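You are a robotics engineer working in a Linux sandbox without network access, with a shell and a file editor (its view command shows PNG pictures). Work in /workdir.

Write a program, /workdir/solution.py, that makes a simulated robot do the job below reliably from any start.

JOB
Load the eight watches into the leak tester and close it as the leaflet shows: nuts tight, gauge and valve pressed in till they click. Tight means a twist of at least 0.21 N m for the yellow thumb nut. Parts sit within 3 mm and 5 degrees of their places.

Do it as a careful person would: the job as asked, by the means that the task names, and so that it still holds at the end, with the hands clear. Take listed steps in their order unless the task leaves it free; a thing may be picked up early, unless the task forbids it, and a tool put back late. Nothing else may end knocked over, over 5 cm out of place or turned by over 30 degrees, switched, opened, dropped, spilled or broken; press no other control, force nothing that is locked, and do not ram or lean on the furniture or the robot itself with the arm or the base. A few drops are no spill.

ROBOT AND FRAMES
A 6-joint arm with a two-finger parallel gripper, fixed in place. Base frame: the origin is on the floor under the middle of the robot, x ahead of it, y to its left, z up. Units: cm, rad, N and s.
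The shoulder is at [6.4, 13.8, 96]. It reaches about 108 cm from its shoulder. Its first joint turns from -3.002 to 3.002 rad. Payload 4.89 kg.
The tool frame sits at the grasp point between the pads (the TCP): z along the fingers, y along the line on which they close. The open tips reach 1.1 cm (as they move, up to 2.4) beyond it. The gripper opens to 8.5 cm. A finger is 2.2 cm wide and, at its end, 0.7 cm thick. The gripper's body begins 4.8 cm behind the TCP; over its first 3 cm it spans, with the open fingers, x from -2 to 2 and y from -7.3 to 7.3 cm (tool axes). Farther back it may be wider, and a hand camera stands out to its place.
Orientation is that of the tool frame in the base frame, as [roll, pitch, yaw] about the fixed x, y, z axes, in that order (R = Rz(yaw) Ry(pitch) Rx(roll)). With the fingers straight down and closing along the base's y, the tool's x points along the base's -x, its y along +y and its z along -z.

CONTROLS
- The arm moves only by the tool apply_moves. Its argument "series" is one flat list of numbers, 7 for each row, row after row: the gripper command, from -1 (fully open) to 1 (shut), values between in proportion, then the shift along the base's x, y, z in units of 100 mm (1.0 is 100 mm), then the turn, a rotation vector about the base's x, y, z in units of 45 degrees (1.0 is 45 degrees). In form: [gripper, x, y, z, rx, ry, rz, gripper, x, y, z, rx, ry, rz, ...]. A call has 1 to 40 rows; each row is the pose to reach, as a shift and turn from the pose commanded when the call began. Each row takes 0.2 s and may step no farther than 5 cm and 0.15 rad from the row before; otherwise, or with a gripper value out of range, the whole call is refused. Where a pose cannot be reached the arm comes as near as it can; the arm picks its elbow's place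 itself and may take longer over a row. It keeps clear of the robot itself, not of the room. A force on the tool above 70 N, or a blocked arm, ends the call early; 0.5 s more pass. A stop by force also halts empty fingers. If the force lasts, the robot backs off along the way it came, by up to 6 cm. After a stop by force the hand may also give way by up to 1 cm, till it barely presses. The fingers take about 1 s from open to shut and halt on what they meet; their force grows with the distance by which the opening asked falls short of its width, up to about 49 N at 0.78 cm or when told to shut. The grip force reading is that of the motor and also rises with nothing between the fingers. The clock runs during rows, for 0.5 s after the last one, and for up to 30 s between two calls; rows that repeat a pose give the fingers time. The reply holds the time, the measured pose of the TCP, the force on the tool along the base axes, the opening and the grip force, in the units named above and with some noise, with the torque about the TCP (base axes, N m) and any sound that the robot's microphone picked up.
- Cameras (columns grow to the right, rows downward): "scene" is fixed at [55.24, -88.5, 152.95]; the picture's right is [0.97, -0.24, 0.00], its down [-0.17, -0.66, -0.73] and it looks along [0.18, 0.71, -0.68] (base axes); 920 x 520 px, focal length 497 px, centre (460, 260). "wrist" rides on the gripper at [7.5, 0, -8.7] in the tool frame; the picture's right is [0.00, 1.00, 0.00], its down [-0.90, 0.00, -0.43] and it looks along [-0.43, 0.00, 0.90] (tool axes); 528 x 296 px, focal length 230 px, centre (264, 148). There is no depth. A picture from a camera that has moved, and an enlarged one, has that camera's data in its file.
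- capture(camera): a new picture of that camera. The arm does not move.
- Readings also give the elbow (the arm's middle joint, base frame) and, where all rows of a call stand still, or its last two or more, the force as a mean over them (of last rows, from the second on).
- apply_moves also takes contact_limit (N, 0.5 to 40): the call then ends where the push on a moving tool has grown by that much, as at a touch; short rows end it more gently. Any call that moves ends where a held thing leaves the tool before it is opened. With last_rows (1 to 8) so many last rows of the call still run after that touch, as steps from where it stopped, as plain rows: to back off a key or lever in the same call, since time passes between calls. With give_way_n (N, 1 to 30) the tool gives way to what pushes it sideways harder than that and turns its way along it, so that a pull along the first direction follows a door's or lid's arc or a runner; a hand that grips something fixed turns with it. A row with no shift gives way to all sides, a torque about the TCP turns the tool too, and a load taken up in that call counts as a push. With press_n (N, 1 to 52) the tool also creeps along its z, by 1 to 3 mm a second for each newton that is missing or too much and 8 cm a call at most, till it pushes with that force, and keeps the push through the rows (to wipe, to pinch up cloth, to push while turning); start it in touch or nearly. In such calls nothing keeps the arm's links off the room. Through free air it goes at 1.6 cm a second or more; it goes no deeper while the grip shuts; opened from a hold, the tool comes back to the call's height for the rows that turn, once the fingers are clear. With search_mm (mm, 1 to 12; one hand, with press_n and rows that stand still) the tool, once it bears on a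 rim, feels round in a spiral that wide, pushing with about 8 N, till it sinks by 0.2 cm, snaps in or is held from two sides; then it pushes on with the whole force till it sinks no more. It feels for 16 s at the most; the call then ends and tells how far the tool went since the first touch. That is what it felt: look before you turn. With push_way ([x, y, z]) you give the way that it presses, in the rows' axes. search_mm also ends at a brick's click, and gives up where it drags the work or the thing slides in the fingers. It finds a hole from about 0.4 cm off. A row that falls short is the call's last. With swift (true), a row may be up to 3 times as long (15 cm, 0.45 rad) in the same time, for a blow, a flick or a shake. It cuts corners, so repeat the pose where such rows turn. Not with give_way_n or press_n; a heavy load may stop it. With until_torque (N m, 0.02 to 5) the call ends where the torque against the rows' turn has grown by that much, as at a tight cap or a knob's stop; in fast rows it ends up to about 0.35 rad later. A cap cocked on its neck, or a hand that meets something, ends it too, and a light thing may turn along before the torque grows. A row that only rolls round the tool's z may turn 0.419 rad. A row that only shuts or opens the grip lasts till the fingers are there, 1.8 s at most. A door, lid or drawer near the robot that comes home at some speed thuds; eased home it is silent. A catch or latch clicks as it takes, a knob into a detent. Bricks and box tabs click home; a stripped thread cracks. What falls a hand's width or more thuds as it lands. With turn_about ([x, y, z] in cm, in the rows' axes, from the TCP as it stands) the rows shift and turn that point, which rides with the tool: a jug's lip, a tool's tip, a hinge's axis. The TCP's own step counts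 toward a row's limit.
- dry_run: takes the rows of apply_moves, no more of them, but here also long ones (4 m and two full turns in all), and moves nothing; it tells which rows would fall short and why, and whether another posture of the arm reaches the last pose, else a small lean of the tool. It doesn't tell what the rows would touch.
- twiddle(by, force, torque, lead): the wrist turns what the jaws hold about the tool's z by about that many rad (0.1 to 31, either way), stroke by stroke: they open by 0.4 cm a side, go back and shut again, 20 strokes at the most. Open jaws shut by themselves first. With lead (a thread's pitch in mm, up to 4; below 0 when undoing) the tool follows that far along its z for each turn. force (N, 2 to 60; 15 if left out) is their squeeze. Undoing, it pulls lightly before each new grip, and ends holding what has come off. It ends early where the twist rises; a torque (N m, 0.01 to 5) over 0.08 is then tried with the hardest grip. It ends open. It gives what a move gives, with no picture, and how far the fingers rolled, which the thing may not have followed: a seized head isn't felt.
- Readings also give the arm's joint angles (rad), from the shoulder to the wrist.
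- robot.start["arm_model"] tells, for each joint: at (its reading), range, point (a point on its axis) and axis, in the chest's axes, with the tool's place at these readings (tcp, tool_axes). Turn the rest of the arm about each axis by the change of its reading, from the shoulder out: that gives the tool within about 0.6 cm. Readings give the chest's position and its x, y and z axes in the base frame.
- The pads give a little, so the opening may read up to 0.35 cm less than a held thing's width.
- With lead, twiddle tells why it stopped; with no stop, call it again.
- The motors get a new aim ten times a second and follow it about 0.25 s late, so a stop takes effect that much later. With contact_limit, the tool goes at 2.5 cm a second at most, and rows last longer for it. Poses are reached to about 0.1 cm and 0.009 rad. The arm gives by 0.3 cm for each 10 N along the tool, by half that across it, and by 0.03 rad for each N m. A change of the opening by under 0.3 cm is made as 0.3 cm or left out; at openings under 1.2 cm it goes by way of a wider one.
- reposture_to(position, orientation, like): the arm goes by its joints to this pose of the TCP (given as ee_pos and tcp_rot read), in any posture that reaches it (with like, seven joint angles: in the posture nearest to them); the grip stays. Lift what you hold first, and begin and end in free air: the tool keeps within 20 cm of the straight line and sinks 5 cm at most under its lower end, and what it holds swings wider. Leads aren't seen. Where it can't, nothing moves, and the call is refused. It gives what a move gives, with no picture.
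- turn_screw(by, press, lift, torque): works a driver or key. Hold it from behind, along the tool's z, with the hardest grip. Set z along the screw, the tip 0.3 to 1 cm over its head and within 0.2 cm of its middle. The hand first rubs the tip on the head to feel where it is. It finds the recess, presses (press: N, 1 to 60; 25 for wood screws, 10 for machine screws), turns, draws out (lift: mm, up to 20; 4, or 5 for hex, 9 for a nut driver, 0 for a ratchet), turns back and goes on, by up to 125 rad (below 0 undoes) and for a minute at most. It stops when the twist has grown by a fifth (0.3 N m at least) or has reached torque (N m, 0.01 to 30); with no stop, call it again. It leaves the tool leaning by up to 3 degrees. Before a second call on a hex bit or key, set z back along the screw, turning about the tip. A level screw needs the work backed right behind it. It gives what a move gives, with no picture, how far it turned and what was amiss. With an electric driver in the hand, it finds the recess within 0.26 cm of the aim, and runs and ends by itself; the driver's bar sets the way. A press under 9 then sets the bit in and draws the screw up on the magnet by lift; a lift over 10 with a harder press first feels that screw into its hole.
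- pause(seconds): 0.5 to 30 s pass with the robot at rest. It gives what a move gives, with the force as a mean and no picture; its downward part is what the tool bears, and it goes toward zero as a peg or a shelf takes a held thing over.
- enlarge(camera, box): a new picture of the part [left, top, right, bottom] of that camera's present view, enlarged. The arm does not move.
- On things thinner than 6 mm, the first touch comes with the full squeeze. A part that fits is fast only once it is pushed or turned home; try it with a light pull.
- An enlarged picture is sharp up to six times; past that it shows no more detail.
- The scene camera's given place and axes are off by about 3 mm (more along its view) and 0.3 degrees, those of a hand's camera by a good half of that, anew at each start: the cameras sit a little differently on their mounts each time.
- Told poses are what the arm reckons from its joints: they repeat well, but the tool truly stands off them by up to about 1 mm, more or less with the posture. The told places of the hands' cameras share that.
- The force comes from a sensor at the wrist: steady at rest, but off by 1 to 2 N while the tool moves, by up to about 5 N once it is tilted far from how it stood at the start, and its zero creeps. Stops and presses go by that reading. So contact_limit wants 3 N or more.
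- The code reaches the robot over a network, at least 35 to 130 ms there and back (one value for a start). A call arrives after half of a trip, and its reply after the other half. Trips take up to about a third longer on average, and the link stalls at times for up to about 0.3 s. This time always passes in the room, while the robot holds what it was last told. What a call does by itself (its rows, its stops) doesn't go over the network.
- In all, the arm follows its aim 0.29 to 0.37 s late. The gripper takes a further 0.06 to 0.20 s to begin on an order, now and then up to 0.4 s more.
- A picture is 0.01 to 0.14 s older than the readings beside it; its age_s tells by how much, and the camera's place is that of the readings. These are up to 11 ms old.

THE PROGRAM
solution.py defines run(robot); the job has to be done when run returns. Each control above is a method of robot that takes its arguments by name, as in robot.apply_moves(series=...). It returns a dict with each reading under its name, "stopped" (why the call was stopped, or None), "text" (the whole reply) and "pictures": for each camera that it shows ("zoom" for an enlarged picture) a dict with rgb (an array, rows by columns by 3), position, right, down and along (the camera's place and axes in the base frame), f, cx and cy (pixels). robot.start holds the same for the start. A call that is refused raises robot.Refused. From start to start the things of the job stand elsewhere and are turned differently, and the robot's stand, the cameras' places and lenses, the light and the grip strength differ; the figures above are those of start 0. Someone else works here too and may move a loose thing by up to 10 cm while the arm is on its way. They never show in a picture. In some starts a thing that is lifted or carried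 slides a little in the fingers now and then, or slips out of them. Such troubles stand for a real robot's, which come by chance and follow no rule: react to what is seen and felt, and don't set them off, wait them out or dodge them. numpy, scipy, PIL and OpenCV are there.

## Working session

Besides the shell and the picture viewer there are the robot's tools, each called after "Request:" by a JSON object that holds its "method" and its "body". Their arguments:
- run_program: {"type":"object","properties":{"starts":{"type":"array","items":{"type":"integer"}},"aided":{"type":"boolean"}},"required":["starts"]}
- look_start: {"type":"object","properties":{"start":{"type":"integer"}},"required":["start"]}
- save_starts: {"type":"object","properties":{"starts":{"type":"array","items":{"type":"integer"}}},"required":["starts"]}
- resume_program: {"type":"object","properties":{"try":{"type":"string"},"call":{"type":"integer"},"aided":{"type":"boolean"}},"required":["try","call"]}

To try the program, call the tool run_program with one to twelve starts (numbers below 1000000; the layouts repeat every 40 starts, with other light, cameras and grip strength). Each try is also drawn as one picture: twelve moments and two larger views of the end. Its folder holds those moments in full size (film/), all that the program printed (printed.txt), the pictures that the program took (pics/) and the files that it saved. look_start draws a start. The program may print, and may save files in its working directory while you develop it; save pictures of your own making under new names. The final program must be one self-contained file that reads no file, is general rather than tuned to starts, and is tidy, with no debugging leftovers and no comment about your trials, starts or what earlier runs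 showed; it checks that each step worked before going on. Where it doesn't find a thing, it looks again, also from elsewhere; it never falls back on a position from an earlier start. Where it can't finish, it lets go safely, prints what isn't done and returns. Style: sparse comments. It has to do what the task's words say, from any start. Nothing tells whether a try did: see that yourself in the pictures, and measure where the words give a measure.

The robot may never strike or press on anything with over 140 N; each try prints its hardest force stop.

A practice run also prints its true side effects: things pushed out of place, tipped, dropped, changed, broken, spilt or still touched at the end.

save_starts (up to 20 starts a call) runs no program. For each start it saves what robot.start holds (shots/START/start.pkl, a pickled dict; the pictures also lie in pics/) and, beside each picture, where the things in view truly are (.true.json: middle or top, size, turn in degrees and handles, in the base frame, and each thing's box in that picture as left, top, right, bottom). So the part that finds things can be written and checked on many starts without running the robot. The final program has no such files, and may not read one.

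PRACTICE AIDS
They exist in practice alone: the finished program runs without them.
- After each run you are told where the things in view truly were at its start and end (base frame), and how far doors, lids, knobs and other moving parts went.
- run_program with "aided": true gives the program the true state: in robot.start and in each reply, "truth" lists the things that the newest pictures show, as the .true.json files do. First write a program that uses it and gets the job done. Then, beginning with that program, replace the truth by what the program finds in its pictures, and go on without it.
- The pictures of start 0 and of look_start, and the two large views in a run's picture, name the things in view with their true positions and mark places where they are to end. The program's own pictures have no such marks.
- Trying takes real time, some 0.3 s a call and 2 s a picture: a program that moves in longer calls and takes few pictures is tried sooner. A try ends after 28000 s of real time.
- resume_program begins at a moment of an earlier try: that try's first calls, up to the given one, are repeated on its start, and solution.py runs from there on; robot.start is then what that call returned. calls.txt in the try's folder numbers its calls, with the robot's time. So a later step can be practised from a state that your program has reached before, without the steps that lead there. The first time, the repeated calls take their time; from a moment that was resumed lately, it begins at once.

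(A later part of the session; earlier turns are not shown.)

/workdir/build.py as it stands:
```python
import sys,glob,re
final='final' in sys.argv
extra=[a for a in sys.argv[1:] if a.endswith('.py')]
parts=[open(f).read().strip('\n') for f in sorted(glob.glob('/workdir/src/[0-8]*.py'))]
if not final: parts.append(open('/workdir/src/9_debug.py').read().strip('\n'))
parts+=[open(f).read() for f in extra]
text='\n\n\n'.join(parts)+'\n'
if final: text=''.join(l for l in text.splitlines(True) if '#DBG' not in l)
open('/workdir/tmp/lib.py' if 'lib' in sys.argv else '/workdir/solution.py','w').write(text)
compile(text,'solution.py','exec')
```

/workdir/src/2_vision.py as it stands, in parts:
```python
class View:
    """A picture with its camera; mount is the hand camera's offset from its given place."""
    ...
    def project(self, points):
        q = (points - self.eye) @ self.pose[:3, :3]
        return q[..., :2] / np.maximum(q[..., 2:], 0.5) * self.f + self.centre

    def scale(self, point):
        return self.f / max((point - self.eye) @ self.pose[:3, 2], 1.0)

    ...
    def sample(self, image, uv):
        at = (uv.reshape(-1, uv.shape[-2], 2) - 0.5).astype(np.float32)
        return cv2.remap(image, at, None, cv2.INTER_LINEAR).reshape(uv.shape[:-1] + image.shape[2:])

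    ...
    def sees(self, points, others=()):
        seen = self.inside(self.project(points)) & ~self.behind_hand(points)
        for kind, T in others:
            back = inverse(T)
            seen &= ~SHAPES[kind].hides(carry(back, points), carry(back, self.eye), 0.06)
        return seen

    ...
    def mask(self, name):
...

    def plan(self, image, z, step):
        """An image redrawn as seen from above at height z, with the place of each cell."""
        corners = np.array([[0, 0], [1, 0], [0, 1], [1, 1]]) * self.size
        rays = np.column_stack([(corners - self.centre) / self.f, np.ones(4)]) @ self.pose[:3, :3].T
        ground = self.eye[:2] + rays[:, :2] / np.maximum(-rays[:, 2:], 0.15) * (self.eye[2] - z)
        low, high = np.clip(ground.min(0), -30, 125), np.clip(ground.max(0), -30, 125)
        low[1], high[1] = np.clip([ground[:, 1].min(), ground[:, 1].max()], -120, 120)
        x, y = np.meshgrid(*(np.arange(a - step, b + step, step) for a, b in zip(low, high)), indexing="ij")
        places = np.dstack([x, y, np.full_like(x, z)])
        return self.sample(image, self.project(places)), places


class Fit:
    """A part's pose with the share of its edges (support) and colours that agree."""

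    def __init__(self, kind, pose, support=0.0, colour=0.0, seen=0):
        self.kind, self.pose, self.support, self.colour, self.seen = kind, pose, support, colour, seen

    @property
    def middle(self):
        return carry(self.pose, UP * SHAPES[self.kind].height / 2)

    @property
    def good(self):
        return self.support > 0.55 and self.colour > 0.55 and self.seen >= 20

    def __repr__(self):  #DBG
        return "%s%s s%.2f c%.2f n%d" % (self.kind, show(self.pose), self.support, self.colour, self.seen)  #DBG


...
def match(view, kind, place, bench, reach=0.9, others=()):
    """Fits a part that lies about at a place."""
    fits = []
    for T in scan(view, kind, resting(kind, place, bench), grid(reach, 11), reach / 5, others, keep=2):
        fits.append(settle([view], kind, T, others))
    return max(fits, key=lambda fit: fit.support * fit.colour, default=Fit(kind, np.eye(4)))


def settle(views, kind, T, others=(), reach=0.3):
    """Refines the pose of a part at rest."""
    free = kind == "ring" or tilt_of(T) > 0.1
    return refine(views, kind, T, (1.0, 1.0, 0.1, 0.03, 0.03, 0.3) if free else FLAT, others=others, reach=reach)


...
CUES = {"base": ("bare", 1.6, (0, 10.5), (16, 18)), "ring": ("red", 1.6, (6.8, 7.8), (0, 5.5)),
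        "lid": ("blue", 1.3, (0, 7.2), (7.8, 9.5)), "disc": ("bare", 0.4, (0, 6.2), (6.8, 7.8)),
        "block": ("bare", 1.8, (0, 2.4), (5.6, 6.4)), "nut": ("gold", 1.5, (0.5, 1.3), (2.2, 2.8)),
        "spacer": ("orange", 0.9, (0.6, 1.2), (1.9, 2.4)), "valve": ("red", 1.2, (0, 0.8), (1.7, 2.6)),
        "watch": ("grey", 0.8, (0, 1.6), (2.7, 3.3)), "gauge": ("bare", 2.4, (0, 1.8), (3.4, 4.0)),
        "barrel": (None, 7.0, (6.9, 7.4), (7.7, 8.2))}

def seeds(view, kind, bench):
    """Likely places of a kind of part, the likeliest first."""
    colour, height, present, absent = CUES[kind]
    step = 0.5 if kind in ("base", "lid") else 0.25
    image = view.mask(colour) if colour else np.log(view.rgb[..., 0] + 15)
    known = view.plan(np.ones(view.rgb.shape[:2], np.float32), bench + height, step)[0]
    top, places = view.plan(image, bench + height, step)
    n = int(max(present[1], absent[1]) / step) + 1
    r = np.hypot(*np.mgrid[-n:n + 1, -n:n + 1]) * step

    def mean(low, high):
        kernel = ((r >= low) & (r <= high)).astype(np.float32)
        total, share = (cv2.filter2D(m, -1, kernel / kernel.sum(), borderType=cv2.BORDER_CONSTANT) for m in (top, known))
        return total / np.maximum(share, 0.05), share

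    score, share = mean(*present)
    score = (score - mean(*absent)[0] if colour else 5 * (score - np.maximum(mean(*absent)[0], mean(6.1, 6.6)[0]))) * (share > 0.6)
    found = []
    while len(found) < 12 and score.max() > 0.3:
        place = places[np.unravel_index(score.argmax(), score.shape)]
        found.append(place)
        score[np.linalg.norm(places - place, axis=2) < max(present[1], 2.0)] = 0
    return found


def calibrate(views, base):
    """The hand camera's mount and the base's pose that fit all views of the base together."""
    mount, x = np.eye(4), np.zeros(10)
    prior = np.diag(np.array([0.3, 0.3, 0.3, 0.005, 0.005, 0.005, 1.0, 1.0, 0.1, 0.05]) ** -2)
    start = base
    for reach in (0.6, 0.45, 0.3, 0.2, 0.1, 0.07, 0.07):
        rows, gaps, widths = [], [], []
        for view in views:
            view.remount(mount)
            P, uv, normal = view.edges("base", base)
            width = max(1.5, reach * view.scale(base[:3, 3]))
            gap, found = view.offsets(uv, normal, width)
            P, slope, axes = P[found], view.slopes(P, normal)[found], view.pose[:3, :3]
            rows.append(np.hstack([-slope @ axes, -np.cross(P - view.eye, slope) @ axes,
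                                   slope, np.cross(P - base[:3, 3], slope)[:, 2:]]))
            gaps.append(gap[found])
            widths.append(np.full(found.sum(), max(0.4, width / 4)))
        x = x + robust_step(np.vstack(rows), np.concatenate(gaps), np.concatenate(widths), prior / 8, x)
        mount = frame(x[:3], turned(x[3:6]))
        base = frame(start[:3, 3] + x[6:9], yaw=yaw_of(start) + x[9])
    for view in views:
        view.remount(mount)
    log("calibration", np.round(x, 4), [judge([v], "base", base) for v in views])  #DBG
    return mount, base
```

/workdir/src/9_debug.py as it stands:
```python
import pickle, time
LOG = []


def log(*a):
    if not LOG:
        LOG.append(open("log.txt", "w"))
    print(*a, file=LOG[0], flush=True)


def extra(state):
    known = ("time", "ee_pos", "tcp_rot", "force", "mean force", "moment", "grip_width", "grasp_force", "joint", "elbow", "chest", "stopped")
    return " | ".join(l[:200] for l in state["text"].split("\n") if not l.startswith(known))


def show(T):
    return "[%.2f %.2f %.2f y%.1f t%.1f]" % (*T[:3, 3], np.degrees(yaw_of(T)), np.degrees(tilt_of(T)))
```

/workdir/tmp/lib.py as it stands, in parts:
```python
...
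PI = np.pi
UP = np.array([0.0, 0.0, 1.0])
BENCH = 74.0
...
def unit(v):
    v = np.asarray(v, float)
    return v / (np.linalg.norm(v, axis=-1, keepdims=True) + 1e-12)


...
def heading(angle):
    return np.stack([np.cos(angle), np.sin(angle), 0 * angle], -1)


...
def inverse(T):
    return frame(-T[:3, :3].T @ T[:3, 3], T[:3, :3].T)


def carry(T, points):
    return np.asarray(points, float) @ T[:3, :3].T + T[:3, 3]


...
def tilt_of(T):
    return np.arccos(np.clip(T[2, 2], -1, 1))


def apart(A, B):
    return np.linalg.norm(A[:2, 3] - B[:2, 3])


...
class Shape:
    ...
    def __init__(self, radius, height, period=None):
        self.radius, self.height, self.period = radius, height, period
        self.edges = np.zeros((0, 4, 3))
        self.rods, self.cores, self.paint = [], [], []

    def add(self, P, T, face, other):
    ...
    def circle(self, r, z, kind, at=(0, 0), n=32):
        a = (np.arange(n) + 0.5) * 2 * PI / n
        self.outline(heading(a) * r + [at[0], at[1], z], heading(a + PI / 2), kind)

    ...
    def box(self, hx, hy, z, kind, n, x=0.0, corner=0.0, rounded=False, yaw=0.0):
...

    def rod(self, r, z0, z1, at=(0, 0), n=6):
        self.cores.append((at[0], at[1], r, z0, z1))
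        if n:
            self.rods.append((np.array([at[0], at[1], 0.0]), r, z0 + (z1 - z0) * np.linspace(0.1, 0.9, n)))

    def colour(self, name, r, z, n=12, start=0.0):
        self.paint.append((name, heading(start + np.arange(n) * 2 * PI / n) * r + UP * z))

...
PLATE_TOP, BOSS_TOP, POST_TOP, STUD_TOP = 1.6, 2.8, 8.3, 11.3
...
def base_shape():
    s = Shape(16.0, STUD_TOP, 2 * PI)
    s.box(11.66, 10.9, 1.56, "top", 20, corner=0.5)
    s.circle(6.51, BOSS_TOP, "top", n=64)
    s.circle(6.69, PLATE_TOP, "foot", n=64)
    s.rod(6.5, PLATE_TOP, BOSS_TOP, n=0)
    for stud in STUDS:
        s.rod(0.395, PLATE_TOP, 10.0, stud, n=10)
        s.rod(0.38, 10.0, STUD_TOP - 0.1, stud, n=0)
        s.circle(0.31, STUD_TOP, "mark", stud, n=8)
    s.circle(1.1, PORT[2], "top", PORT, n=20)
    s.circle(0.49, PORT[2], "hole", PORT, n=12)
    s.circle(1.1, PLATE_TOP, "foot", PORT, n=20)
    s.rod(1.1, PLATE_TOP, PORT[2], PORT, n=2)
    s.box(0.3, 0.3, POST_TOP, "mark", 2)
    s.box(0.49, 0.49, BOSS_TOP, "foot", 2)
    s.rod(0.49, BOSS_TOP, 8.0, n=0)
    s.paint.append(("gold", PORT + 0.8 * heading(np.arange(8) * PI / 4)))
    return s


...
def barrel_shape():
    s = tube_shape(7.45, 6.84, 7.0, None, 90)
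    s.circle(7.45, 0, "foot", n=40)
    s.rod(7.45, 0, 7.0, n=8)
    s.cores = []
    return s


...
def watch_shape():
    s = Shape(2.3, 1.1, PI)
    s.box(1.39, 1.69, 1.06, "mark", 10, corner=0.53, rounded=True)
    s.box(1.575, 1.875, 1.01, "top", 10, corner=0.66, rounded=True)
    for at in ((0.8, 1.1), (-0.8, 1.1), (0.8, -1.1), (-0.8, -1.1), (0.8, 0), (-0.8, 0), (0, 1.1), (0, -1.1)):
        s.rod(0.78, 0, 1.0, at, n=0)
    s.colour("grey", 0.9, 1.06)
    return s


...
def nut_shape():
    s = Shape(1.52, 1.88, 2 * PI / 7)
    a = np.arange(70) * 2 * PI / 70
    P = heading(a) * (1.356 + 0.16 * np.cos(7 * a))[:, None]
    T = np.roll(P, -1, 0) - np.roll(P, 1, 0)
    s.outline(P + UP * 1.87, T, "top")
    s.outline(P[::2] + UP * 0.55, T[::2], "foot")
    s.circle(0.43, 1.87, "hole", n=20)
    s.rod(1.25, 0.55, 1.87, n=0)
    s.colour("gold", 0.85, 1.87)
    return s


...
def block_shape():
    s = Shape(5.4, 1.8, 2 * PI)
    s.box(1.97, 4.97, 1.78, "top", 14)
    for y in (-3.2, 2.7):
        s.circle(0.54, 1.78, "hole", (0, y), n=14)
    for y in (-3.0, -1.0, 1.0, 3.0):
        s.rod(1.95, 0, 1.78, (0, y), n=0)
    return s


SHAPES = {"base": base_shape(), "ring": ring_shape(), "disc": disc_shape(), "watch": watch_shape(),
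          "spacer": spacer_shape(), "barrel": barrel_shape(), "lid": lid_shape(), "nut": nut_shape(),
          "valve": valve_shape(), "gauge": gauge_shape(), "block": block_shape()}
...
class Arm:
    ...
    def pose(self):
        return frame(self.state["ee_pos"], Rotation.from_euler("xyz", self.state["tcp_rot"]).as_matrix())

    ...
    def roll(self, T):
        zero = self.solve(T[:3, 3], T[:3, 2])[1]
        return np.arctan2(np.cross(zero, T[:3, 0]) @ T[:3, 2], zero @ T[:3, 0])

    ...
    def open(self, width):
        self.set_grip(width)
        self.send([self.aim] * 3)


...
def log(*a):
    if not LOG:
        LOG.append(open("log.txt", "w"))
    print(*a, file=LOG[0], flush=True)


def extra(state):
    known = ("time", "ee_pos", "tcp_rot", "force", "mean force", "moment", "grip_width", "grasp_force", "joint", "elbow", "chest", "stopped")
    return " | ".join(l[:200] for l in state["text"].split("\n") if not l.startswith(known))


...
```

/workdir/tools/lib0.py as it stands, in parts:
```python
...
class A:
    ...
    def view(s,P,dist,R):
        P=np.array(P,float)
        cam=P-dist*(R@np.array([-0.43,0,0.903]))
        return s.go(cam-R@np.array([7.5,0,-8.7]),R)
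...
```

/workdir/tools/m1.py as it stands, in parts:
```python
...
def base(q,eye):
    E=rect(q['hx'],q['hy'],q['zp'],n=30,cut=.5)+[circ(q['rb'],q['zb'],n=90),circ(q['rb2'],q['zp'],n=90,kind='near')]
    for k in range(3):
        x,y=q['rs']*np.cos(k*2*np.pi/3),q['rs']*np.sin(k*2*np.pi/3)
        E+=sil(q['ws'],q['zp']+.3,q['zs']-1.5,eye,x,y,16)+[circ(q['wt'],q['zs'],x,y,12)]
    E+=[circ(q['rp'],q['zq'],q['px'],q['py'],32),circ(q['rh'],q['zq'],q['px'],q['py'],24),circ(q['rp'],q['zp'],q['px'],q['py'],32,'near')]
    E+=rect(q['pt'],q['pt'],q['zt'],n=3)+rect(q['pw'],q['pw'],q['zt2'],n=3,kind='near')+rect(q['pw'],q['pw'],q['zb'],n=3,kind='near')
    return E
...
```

```bash
cd /workdir
python3 - <<'EOF'
import re
p='/workdir/src/1_shapes.py'; s=open(p).read()
s=s.replace('''        self.rods, self.cores, self.paint = [], [], []
''','''        self.rods, self.cores, self.paint, self.pieces = [], [], [], []
        self.cloud = np.zeros((0, 3))
''')
s=s.replace('''        self.cores.append((at[0], at[1], r, z0, z1))
''','''        self.cores.append((at[0], at[1], r, z0, z1))
        if solid:
            self.solid(heading(np.linspace(0, 2 * PI, int(11 * r) + 5))[:, :2] * r + at[:2], z0, z1)
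''').replace('def rod(self, r, z0, z1, at=(0, 0), n=6):','def rod(self, r, z0, z1, at=(0, 0), n=6, solid=True):')
s=s.replace('''    def colour(self''','''    def solid(self, rim, z0, z1, hollow=False):
        """A convex prism for the hand to keep clear of."""
        layers = [np.column_stack([rim, np.full(len(rim), z)]) for z in np.linspace(z0, z1, int((z1 - z0) / 0.7) + 2)]
        middle = layers[-1].mean(0)
        self.pieces.append(np.vstack([layers[0], layers[-1]]))
        if not hollow:
            shares = np.arange(0.0, 1.0, 0.8 / np.linalg.norm(layers[-1] - middle, axis=1).max())
            layers += [middle + k * (layers[-1] - middle)[::max(1, int(0.9 / (k + 0.05)))] for k in shares]
        self.cloud = np.vstack([self.cloud] + layers)

    def slab(self, hx, hy, z0, z1, at=(0, 0)):
        corners = np.array([(hx, hy), (-hx, hy), (-hx, -hy), (hx, -hy), (hx, hy)]) + at
        sides = [np.linspace(a, b, int(np.linalg.norm(b - a) / 0.6) + 2)[1:] for a, b in zip(corners, corners[1:])]
        self.solid(np.vstack(sides), z0, z1)

    def colour(self''')
s=s.replace('''    s.circle(6.51, BOSS_TOP''','''    s.slab(11.7, 11.0, 0, PLATE_TOP)
    for y in (-12.0, 12.0):
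        s.slab(1.2, 1.1, 0, 0.6, (0, y))
    s.circle(6.51, BOSS_TOP''')
s=s.replace('''    s.cores = []
    return s''','''    s.solid(heading(np.arange(80) * PI / 40)[:, :2] * 7.3, 0, 7.0, hollow=True)
    s.cores, s.pieces = [], []
    return s''').replace("s.rod(7.45, 0, 7.0, n=8)","s.rod(7.45, 0, 7.0, n=8, solid=False)")
s=s.replace('''        s.rod(0.78, 0, 1.0, at, n=0)
''','''        s.rod(0.78, 0, 1.0, at, n=0, solid=False)
    s.slab(1.6, 1.9, 0, 1.1)
''')
s=s.replace('''    s.rod(1.25, 0.55, 1.87, n=0)
''','''    s.rod(1.25, 0.55, 1.87, n=0, solid=False)
    s.solid(heading(np.arange(20) * PI / 10)[:, :2] * 1.5, 0, 1.88)
''')
s=s.replace('''        s.rod(1.95, 0, 1.78, (0, y), n=0)
''','''        s.rod(1.95, 0, 1.78, (0, y), n=0, solid=False)
    s.slab(2.0, 5.0, 0, 1.8)
''')
open(p,'w').write(s)
p='/workdir/src/2_vision.py'; s=open(p).read()
a=s.index('def seeds('); b=s.index('def calibrate(')
s=s[:a]+'''def seeds(view, kind, bench, unknown):
    """Likely places of a kind of part among the unknown pixels, with their scores."""
    colour, height, present, absent = CUES[kind]
    step = 0.5 if kind in ("base", "lid") else 0.25
    image = view.mask(colour) if colour else np.log(view.rgb[..., 0] + 15)
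    layers, places = view.plan(np.dstack([image * unknown, unknown]), bench + height, step)
    n = int(max(present[1], absent[1]) / step) + 1
    r = np.hypot(*np.mgrid[-n:n + 1, -n:n + 1]) * step

    def mean(low, high):
        kernel = ((r >= low) & (r <= high)).astype(np.float32)
        total, share = cv2.split(cv2.filter2D(layers, -1, kernel / kernel.sum(), borderType=cv2.BORDER_CONSTANT))
        return total / np.maximum(share, 0.05), share

    score, share = mean(*present)
    if colour:
        score = (score - mean(*absent)[0]) * (share > 0.7)
    else:
        score = 8 * (score - np.maximum(mean(*absent)[0], mean(6.1, 6.6)[0])) * (share > 0.6)
    found = []
    while len(found) < (10 if kind == "watch" else 5) and score.max() > 0.4:
        place = places[np.unravel_index(score.argmax(), score.shape)]
        found.append((place, min(score.max(), 1.0)))
        score[np.linalg.norm(places - place, axis=2) < max(present[1], 2.5)] = 0
    return found


'''+s[b:]
s=s.replace('''    def plan(self''','''    def uncovered(self, things):
        """The pixels that show neither the hand nor one of the things."""
        free = np.ones(self.rgb.shape[:2], np.float32)
        pieces = [carry(T, piece) for kind, T in things for piece in SHAPES[kind].pieces]
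        if self.tool is not None:
            pieces += [carry(self.tool, box_corners(box)) for box in self.hand[[0, 1, 2, 4, 5, 6]]]
        for piece in pieces:
            uv = self.project(piece)
            if abs(uv).max() < 2e4:
                cv2.fillConvexPoly(free, cv2.convexHull(uv.astype(np.int32)), 0)
        return cv2.erode(free, np.ones((5, 5), np.uint8))

    def plan(self''')
s=s.replace('''    @property
    def good(self):
        return self.support > 0.55 and self.colour > 0.55 and self.seen >= 20
''','''    @property
    def merit(self):
        return self.support * min(1.0, self.colour / 0.8) * min(1.0, self.seen / 30)
''').replace("key=lambda fit: fit.support * fit.colour","key=lambda fit: fit.merit")
open(p,'w').write(s)
p='/workdir/src/1_shapes.py'; s=open(p).read()
s+='''

def box_corners(box):
    return np.array([(x, y, z) for x in box[:, 0] for y in box[:, 1] for z in box[:, 2]])
'''
open(p,'w').write(s)
EOF
cat > src/4_bench.py <<'EOF'
COUNTS = {"ring": 1, "disc": 2, "lid": 1, "block": 1, "barrel": 1, "nut": 3, "spacer": 2, "valve": 1, "gauge": 1,
          "watch": 8}
CELLS = np.dstack(np.meshgrid(np.arange(-30.0, 130), np.arange(-120.0, 120), [BENCH], indexing="ij"))


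def mat_cells(view):
    """The cells of the bench's plane in which a picture shows the green mat."""
    ahead = (CELLS - view.eye) @ view.pose[:3, 2] > 5
    return (view.sample(view.mask("mat"), view.project(CELLS)) > 0.6) & ahead


def largest(mask):
    count, labels, stats, _ = cv2.connectedComponentsWithStats(mask.astype(np.uint8))
    return labels == 1 + stats[1:, cv2.CC_STAT_AREA].argmax() if count > 1 else mask


class Bench:
    """What is known to lie where: the tester with its fitted parts, the loose parts, the leaflet."""

    def __init__(self, base):
        self.base, self.z = base, base[2, 3]
        self.loose, self.fitted = [], []
        self.mat = np.zeros(CELLS.shape[:2], bool)
        self.leaflet = np.zeros((0, 3))
        self.leaflet_foot = None

    def add_mat(self, view):
        self.mat |= cv2.morphologyEx(mat_cells(view).astype(np.uint8), cv2.MORPH_OPEN, np.ones((3, 3))) > 0
        self.outline = cv2.convexHull(CELLS[largest(self.mat)][:, :2].astype(np.float32))

    def inland(self, place):
        """How far a place lies inside the mat's border."""
        return cv2.pointPolygonTest(self.outline, (float(place[0]), float(place[1])), True)

    def find_leaflet(self, view):
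        """Takes the lower edge of the large bare patch behind the tester for the leaflet's foot."""
        local = np.dstack(np.meshgrid(np.arange(12.5, 42, 0.5), np.arange(-32, 32, 0.5), [0.0], indexing="ij"))
        white = view.sample(view.mask("white") * view.uncovered(self.tester), view.project(carry(self.base, local)))
        patch = largest(cv2.morphologyEx((white > 0.5).astype(np.uint8), cv2.MORPH_OPEN, np.ones((2, 2))) > 0)
        hull = cv2.convexHull(local[patch][:, :2].astype(np.float32)) if patch.sum() > 150 else np.zeros((0, 1, 2))
        corners = cv2.approxPolyDP(hull, 1.0, True)[:, 0] if len(hull) else []
        sides = [(a, b) for a, b in zip(corners, np.roll(corners, -1, 0)) if a[1] - b[1] > max(18, 2 * abs(a[0] - b[0]))]
        if sides:
            a, b = (np.append(p, 0.0) for p in max(sides, key=lambda side: side[0][1] - side[1][1]))
            along = unit(b - a)
            self.leaflet_foot = carry(self.base, [a - 2 * along, b + 2 * along])
            slope = self.base[:3, :3] @ np.cross(UP, along) * 0.45 + UP
            foot = np.linspace(*self.leaflet_foot, 45)
            self.leaflet = np.vstack([foot + slope * h for h in np.arange(0.0, 30.0)])
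            log("leaflet", a, b)  #DBG

    def behind_leaflet(self, place):
        if self.leaflet_foot is None:
            return False
        a, b = self.leaflet_foot
        return np.cross(b - a, place - a)[2] > 0 and -0.15 < (place - a) @ (b - a) / ((b - a) @ (b - a)) < 1.15

    @property
    def tester(self):
        return [("base", self.base)] + self.fitted

    def things(self, but=None):
        return self.tester + [(fit.kind, fit.pose) for fit in self.loose if fit is not but]

    def all_of(self, kind):
        return [fit for fit in self.loose if fit.kind == kind]

    def obstacles(self, near, but=None, extra=()):
        clouds = [carry(T, SHAPES[kind].cloud) for kind, T in self.things(but) + list(extra)]
        points = np.vstack(clouds + [self.leaflet])
        return points[np.linalg.norm(points[:, :2] - near[:2], axis=1) < 27]

    def update(self, view):
        """Checks the known parts that a picture shows and adds the ones that are new."""
        for fit in list(self.loose):
            shape, others = SHAPES[fit.kind], self.near(fit)
            probes = fit.middle + 0.6 * min(shape.radius, 7.0) * heading(np.arange(8) * PI / 4)
            if view.sees(probes, others).all():
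                again = settle([view], fit.kind, fit.pose, others)
                if again.merit < 0.35:
                    self.loose.remove(fit)
                elif view.scale(fit.middle) > 0.9 * fit.scale:
                    fit.pose, fit.scale = again.pose, view.scale(fit.middle)
        for kinds in (("ring", "disc", "lid", "block", "barrel"), ("nut", "spacer", "valve", "gauge", "watch")):
            unknown, found = view.uncovered(self.things()), []
            for kind in kinds:
                for place, cue in seeds(view, kind, self.z, unknown):
                    if self.vacant(kind, place):
                        fit = match(view, kind, place, self.z, others=self.tester)
                        fit.rank, fit.scale = fit.merit + 0.3 * cue, view.scale(place)
                        found.append(fit)
            for fit in sorted(found, key=lambda fit: -fit.rank):
                if fit.rank > (0.62 if SHAPES[fit.kind].radius < 3 else 0.8) and self.vacant(fit.kind, fit.middle):
                    self.loose.append(fit)

    def near(self, fit):
        """The things that may hide part of a loose one."""
        return [(kind, T) for kind, T in self.things(fit) if apart(T, fit.pose) < SHAPES[kind].radius + 12]

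    def vacant(self, kind, place):
        """Whether a part of this kind could lie at a place."""
        if self.inland(place) < 0.5 or self.behind_leaflet(place):
            return False
        if abs(carry(inverse(self.base), place)[:2]).max() < 11.0:
            return False
        body = {"lid": 7.4, "block": 2.0, "ring": 7.7}
        return all(np.linalg.norm((fit.middle - place)[:2]) > 0.75 * sum(body.get(k, SHAPES[k].radius) for k in (kind, fit.kind))
                   for fit in self.loose)
EOF
cat > tools/t1.py <<'EOF'
import sys,json,time; sys.path[:0]=['/workdir/tmp','/workdir/tools']
from lib import *
for s in map(int,sys.argv[1:]):
    S=pickle.load(open(f'/workdir/runs/009_start{s}/survey.pkl','rb'))
    tr=json.load(open(f'/workdir/shots/{s}/pics/000_scene.true.json'))['things']
    v=View(S['over'],tool=S['over']['tool']); t=time.time()
    b=max([match(v,'base',p,74,reach=2.0) for p,c in seeds(v,'base',74,v.uncovered([]))],key=lambda f:f.merit)
    c=np.median(v.sample(v.rgb,v.project(carry(b.pose,heading(np.arange(24)*.26)*8+UP*1.6))),0); gain=c.mean()/c
    B=Bench(b.pose); B.add_mat(View(S['scene'])); B.add_mat(v); B.find_leaflet(View(S['over'],gain=gain,tool=S['over']['tool']))
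    for k in [f't{i}' for i in range(6)]:
        v=View(S[k],gain=gain,tool=S[k]['tool']); B.add_mat(v); B.update(v)
    print(s,b,'t',round(time.time()-t,1),'leaf',None if B.leaflet_foot is None else carry(inverse(B.base),B.leaflet_foot)[:,:2].round().tolist())
    out=[]
    for kind in COUNTS:
        l=[]
        for f in B.all_of(kind):
            d=[np.linalg.norm(f.middle[:2]-x['centre'][:2]) for x in tr if kind in x['name']]
            true=bool(d) and min(d)<(2 if kind=='lid' else .6)
            l.append('%.2f'%f.rank+('' if true else '@%.0f,%.0f'%tuple(f.middle[:2])+('t%.0f'%np.degrees(tilt_of(f.pose)) if kind in('valve','gauge') else '')))
        out.append(kind+('' if len(l)==COUNTS[kind] else '!!')+' '+' '.join(l))
    print('   ','; '.join(out))
EOF
python3 build.py lib; cd tmp; python3 ../tools/t1.py 3 6 13 17 19 45
```

```text
3 base[71.04 -18.46 74.00 y0.0 t0.0] s0.92 c1.00 n294 t 4.2 leaf [[14.0, 15.0], [27.0, -24.0]]
    ring 1.12; disc 1.29 1.29; lid 1.24; block 1.28@53,-24; barrel 1.12; nut 1.30@51,-56 1.28@73,-62 1.28; spacer 1.29 1.26; valve 1.05@55,-47t81; gauge!! 0.99@68,-1t0 0.72@90,43t52; watch 0.86 1.17 1.17 1.13 1.07 1.27 1.19 1.11
6 base[76.01 -18.59 74.00 y0.0 t0.1] s0.89 c1.00 n304 t 3.9 leaf [[23.0, 31.0], [17.0, -15.0]]
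    ring 1.14; disc 1.25 1.18; lid 1.24; block 1.28@58,-25; barrel 1.22; nut 1.27@71,-45 1.17 1.14@60,-53; spacer 1.25 1.21; valve 0.87@67,-59t82; gauge 0.84@60,-34t0; watch 1.28 1.22 1.17 1.25 1.15 1.14 1.11 1.07
13 base[76.01 -18.55 74.00 y-0.1 t0.0] s0.92 c1.00 n297 t 5.1 leaf [[14.0, 33.0], [22.0, -12.0]]
    ring!! ; disc 1.30 1.29; lid 1.25; block 1.28@58,-25; barrel 1.27; nut 1.29@71,-39 1.27 1.26@57,-70; spacer 1.26 1.19; valve 0.86@66,-36t83; gauge 1.00@83,-31t48; watch 1.26 1.18 1.18 1.09 1.07 1.06 1.16 1.03
17 base[75.89 -13.33 74.00 y-0.2 t0.0] s0.91 c1.00 n296 t 4.1 leaf [[17.0, 19.0], [26.0, -23.0]]
    ring 1.08; disc 1.30 1.19; lid 1.17; block 1.29@57,-19; barrel 1.09; nut 1.14 1.07@56,-53 0.98@56,-64; spacer 1.20 1.13; valve 0.71@62,-31t83; gauge!! ; watch!! 0.64@93,-19 1.14 1.04 0.99 0.99 0.84 0.96 0.87 0.83
19 base[54.76 -45.82 74.00 y-44.9 t0.0] s0.90 c1.00 n301 t 4.9 leaf [[25.0, 21.0], [24.0, -13.0]]
    ring 1.08; disc 1.29 1.29; lid 1.23; block 1.29@37,-37; barrel 1.23; nut 1.30 1.29@25,-80 1.28@18,-87; spacer 1.30 1.23; valve 0.78@25,-45t82; gauge!! 0.71@82,-50t48 0.96@47,-34t0; watch!! 1.12 1.05 1.18 1.17 1.10 1.06 0.83
45 base[90.52 -44.98 74.00 y0.3 t0.0] s0.16 c1.00 n276 t 4.1 leaf None
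    ring!! ; disc!! ; lid!! ; block!! ; barrel!! 1.25 0.87@85,30; nut!! ; spacer!! 0.63@76,-60; valve!! 0.71@62,11t0 0.65@60,6t0 0.67@71,-26t84; gauge!! ; watch!! 
```

```bash
cd /workdir; ls; ls runs | tail -20; wc -l src/*.py; cat build.py
```

```text
build.py
pics
runs
shots
solution.py
src
start0
tmp
tools
002_start1
003_start1
005_start1
006_start2
007_start1
008_start2
009_start13
009_start17
009_start19
009_start3
009_start45
009_start6
   73 src/0_head.py
  282 src/1_shapes.py
  313 src/2_vision.py
  113 src/3_arm.py
  108 src/4_bench.py
   17 src/9_debug.py
  906 total
import sys,glob,re
final='final' in sys.argv
extra=[a for a in sys.argv[1:] if a.endswith('.py')]
parts=[open(f).read().strip('\n') for f in sorted(glob.glob('/workdir/src/[0-8]*.py'))]
if not final: parts.append(open('/workdir/src/9_debug.py').read().strip('\n'))
parts+=[open(f).read() for f in extra]
text='\n\n\n'.join(parts)+'\n'
if final: text=''.join(l for l in text.splitlines(True) if '#DBG' not in l)
open('/workdir/tmp/lib.py' if 'lib' in sys.argv else '/workdir/solution.py','w').write(text)
compile(text,'solution.py','exec')
```

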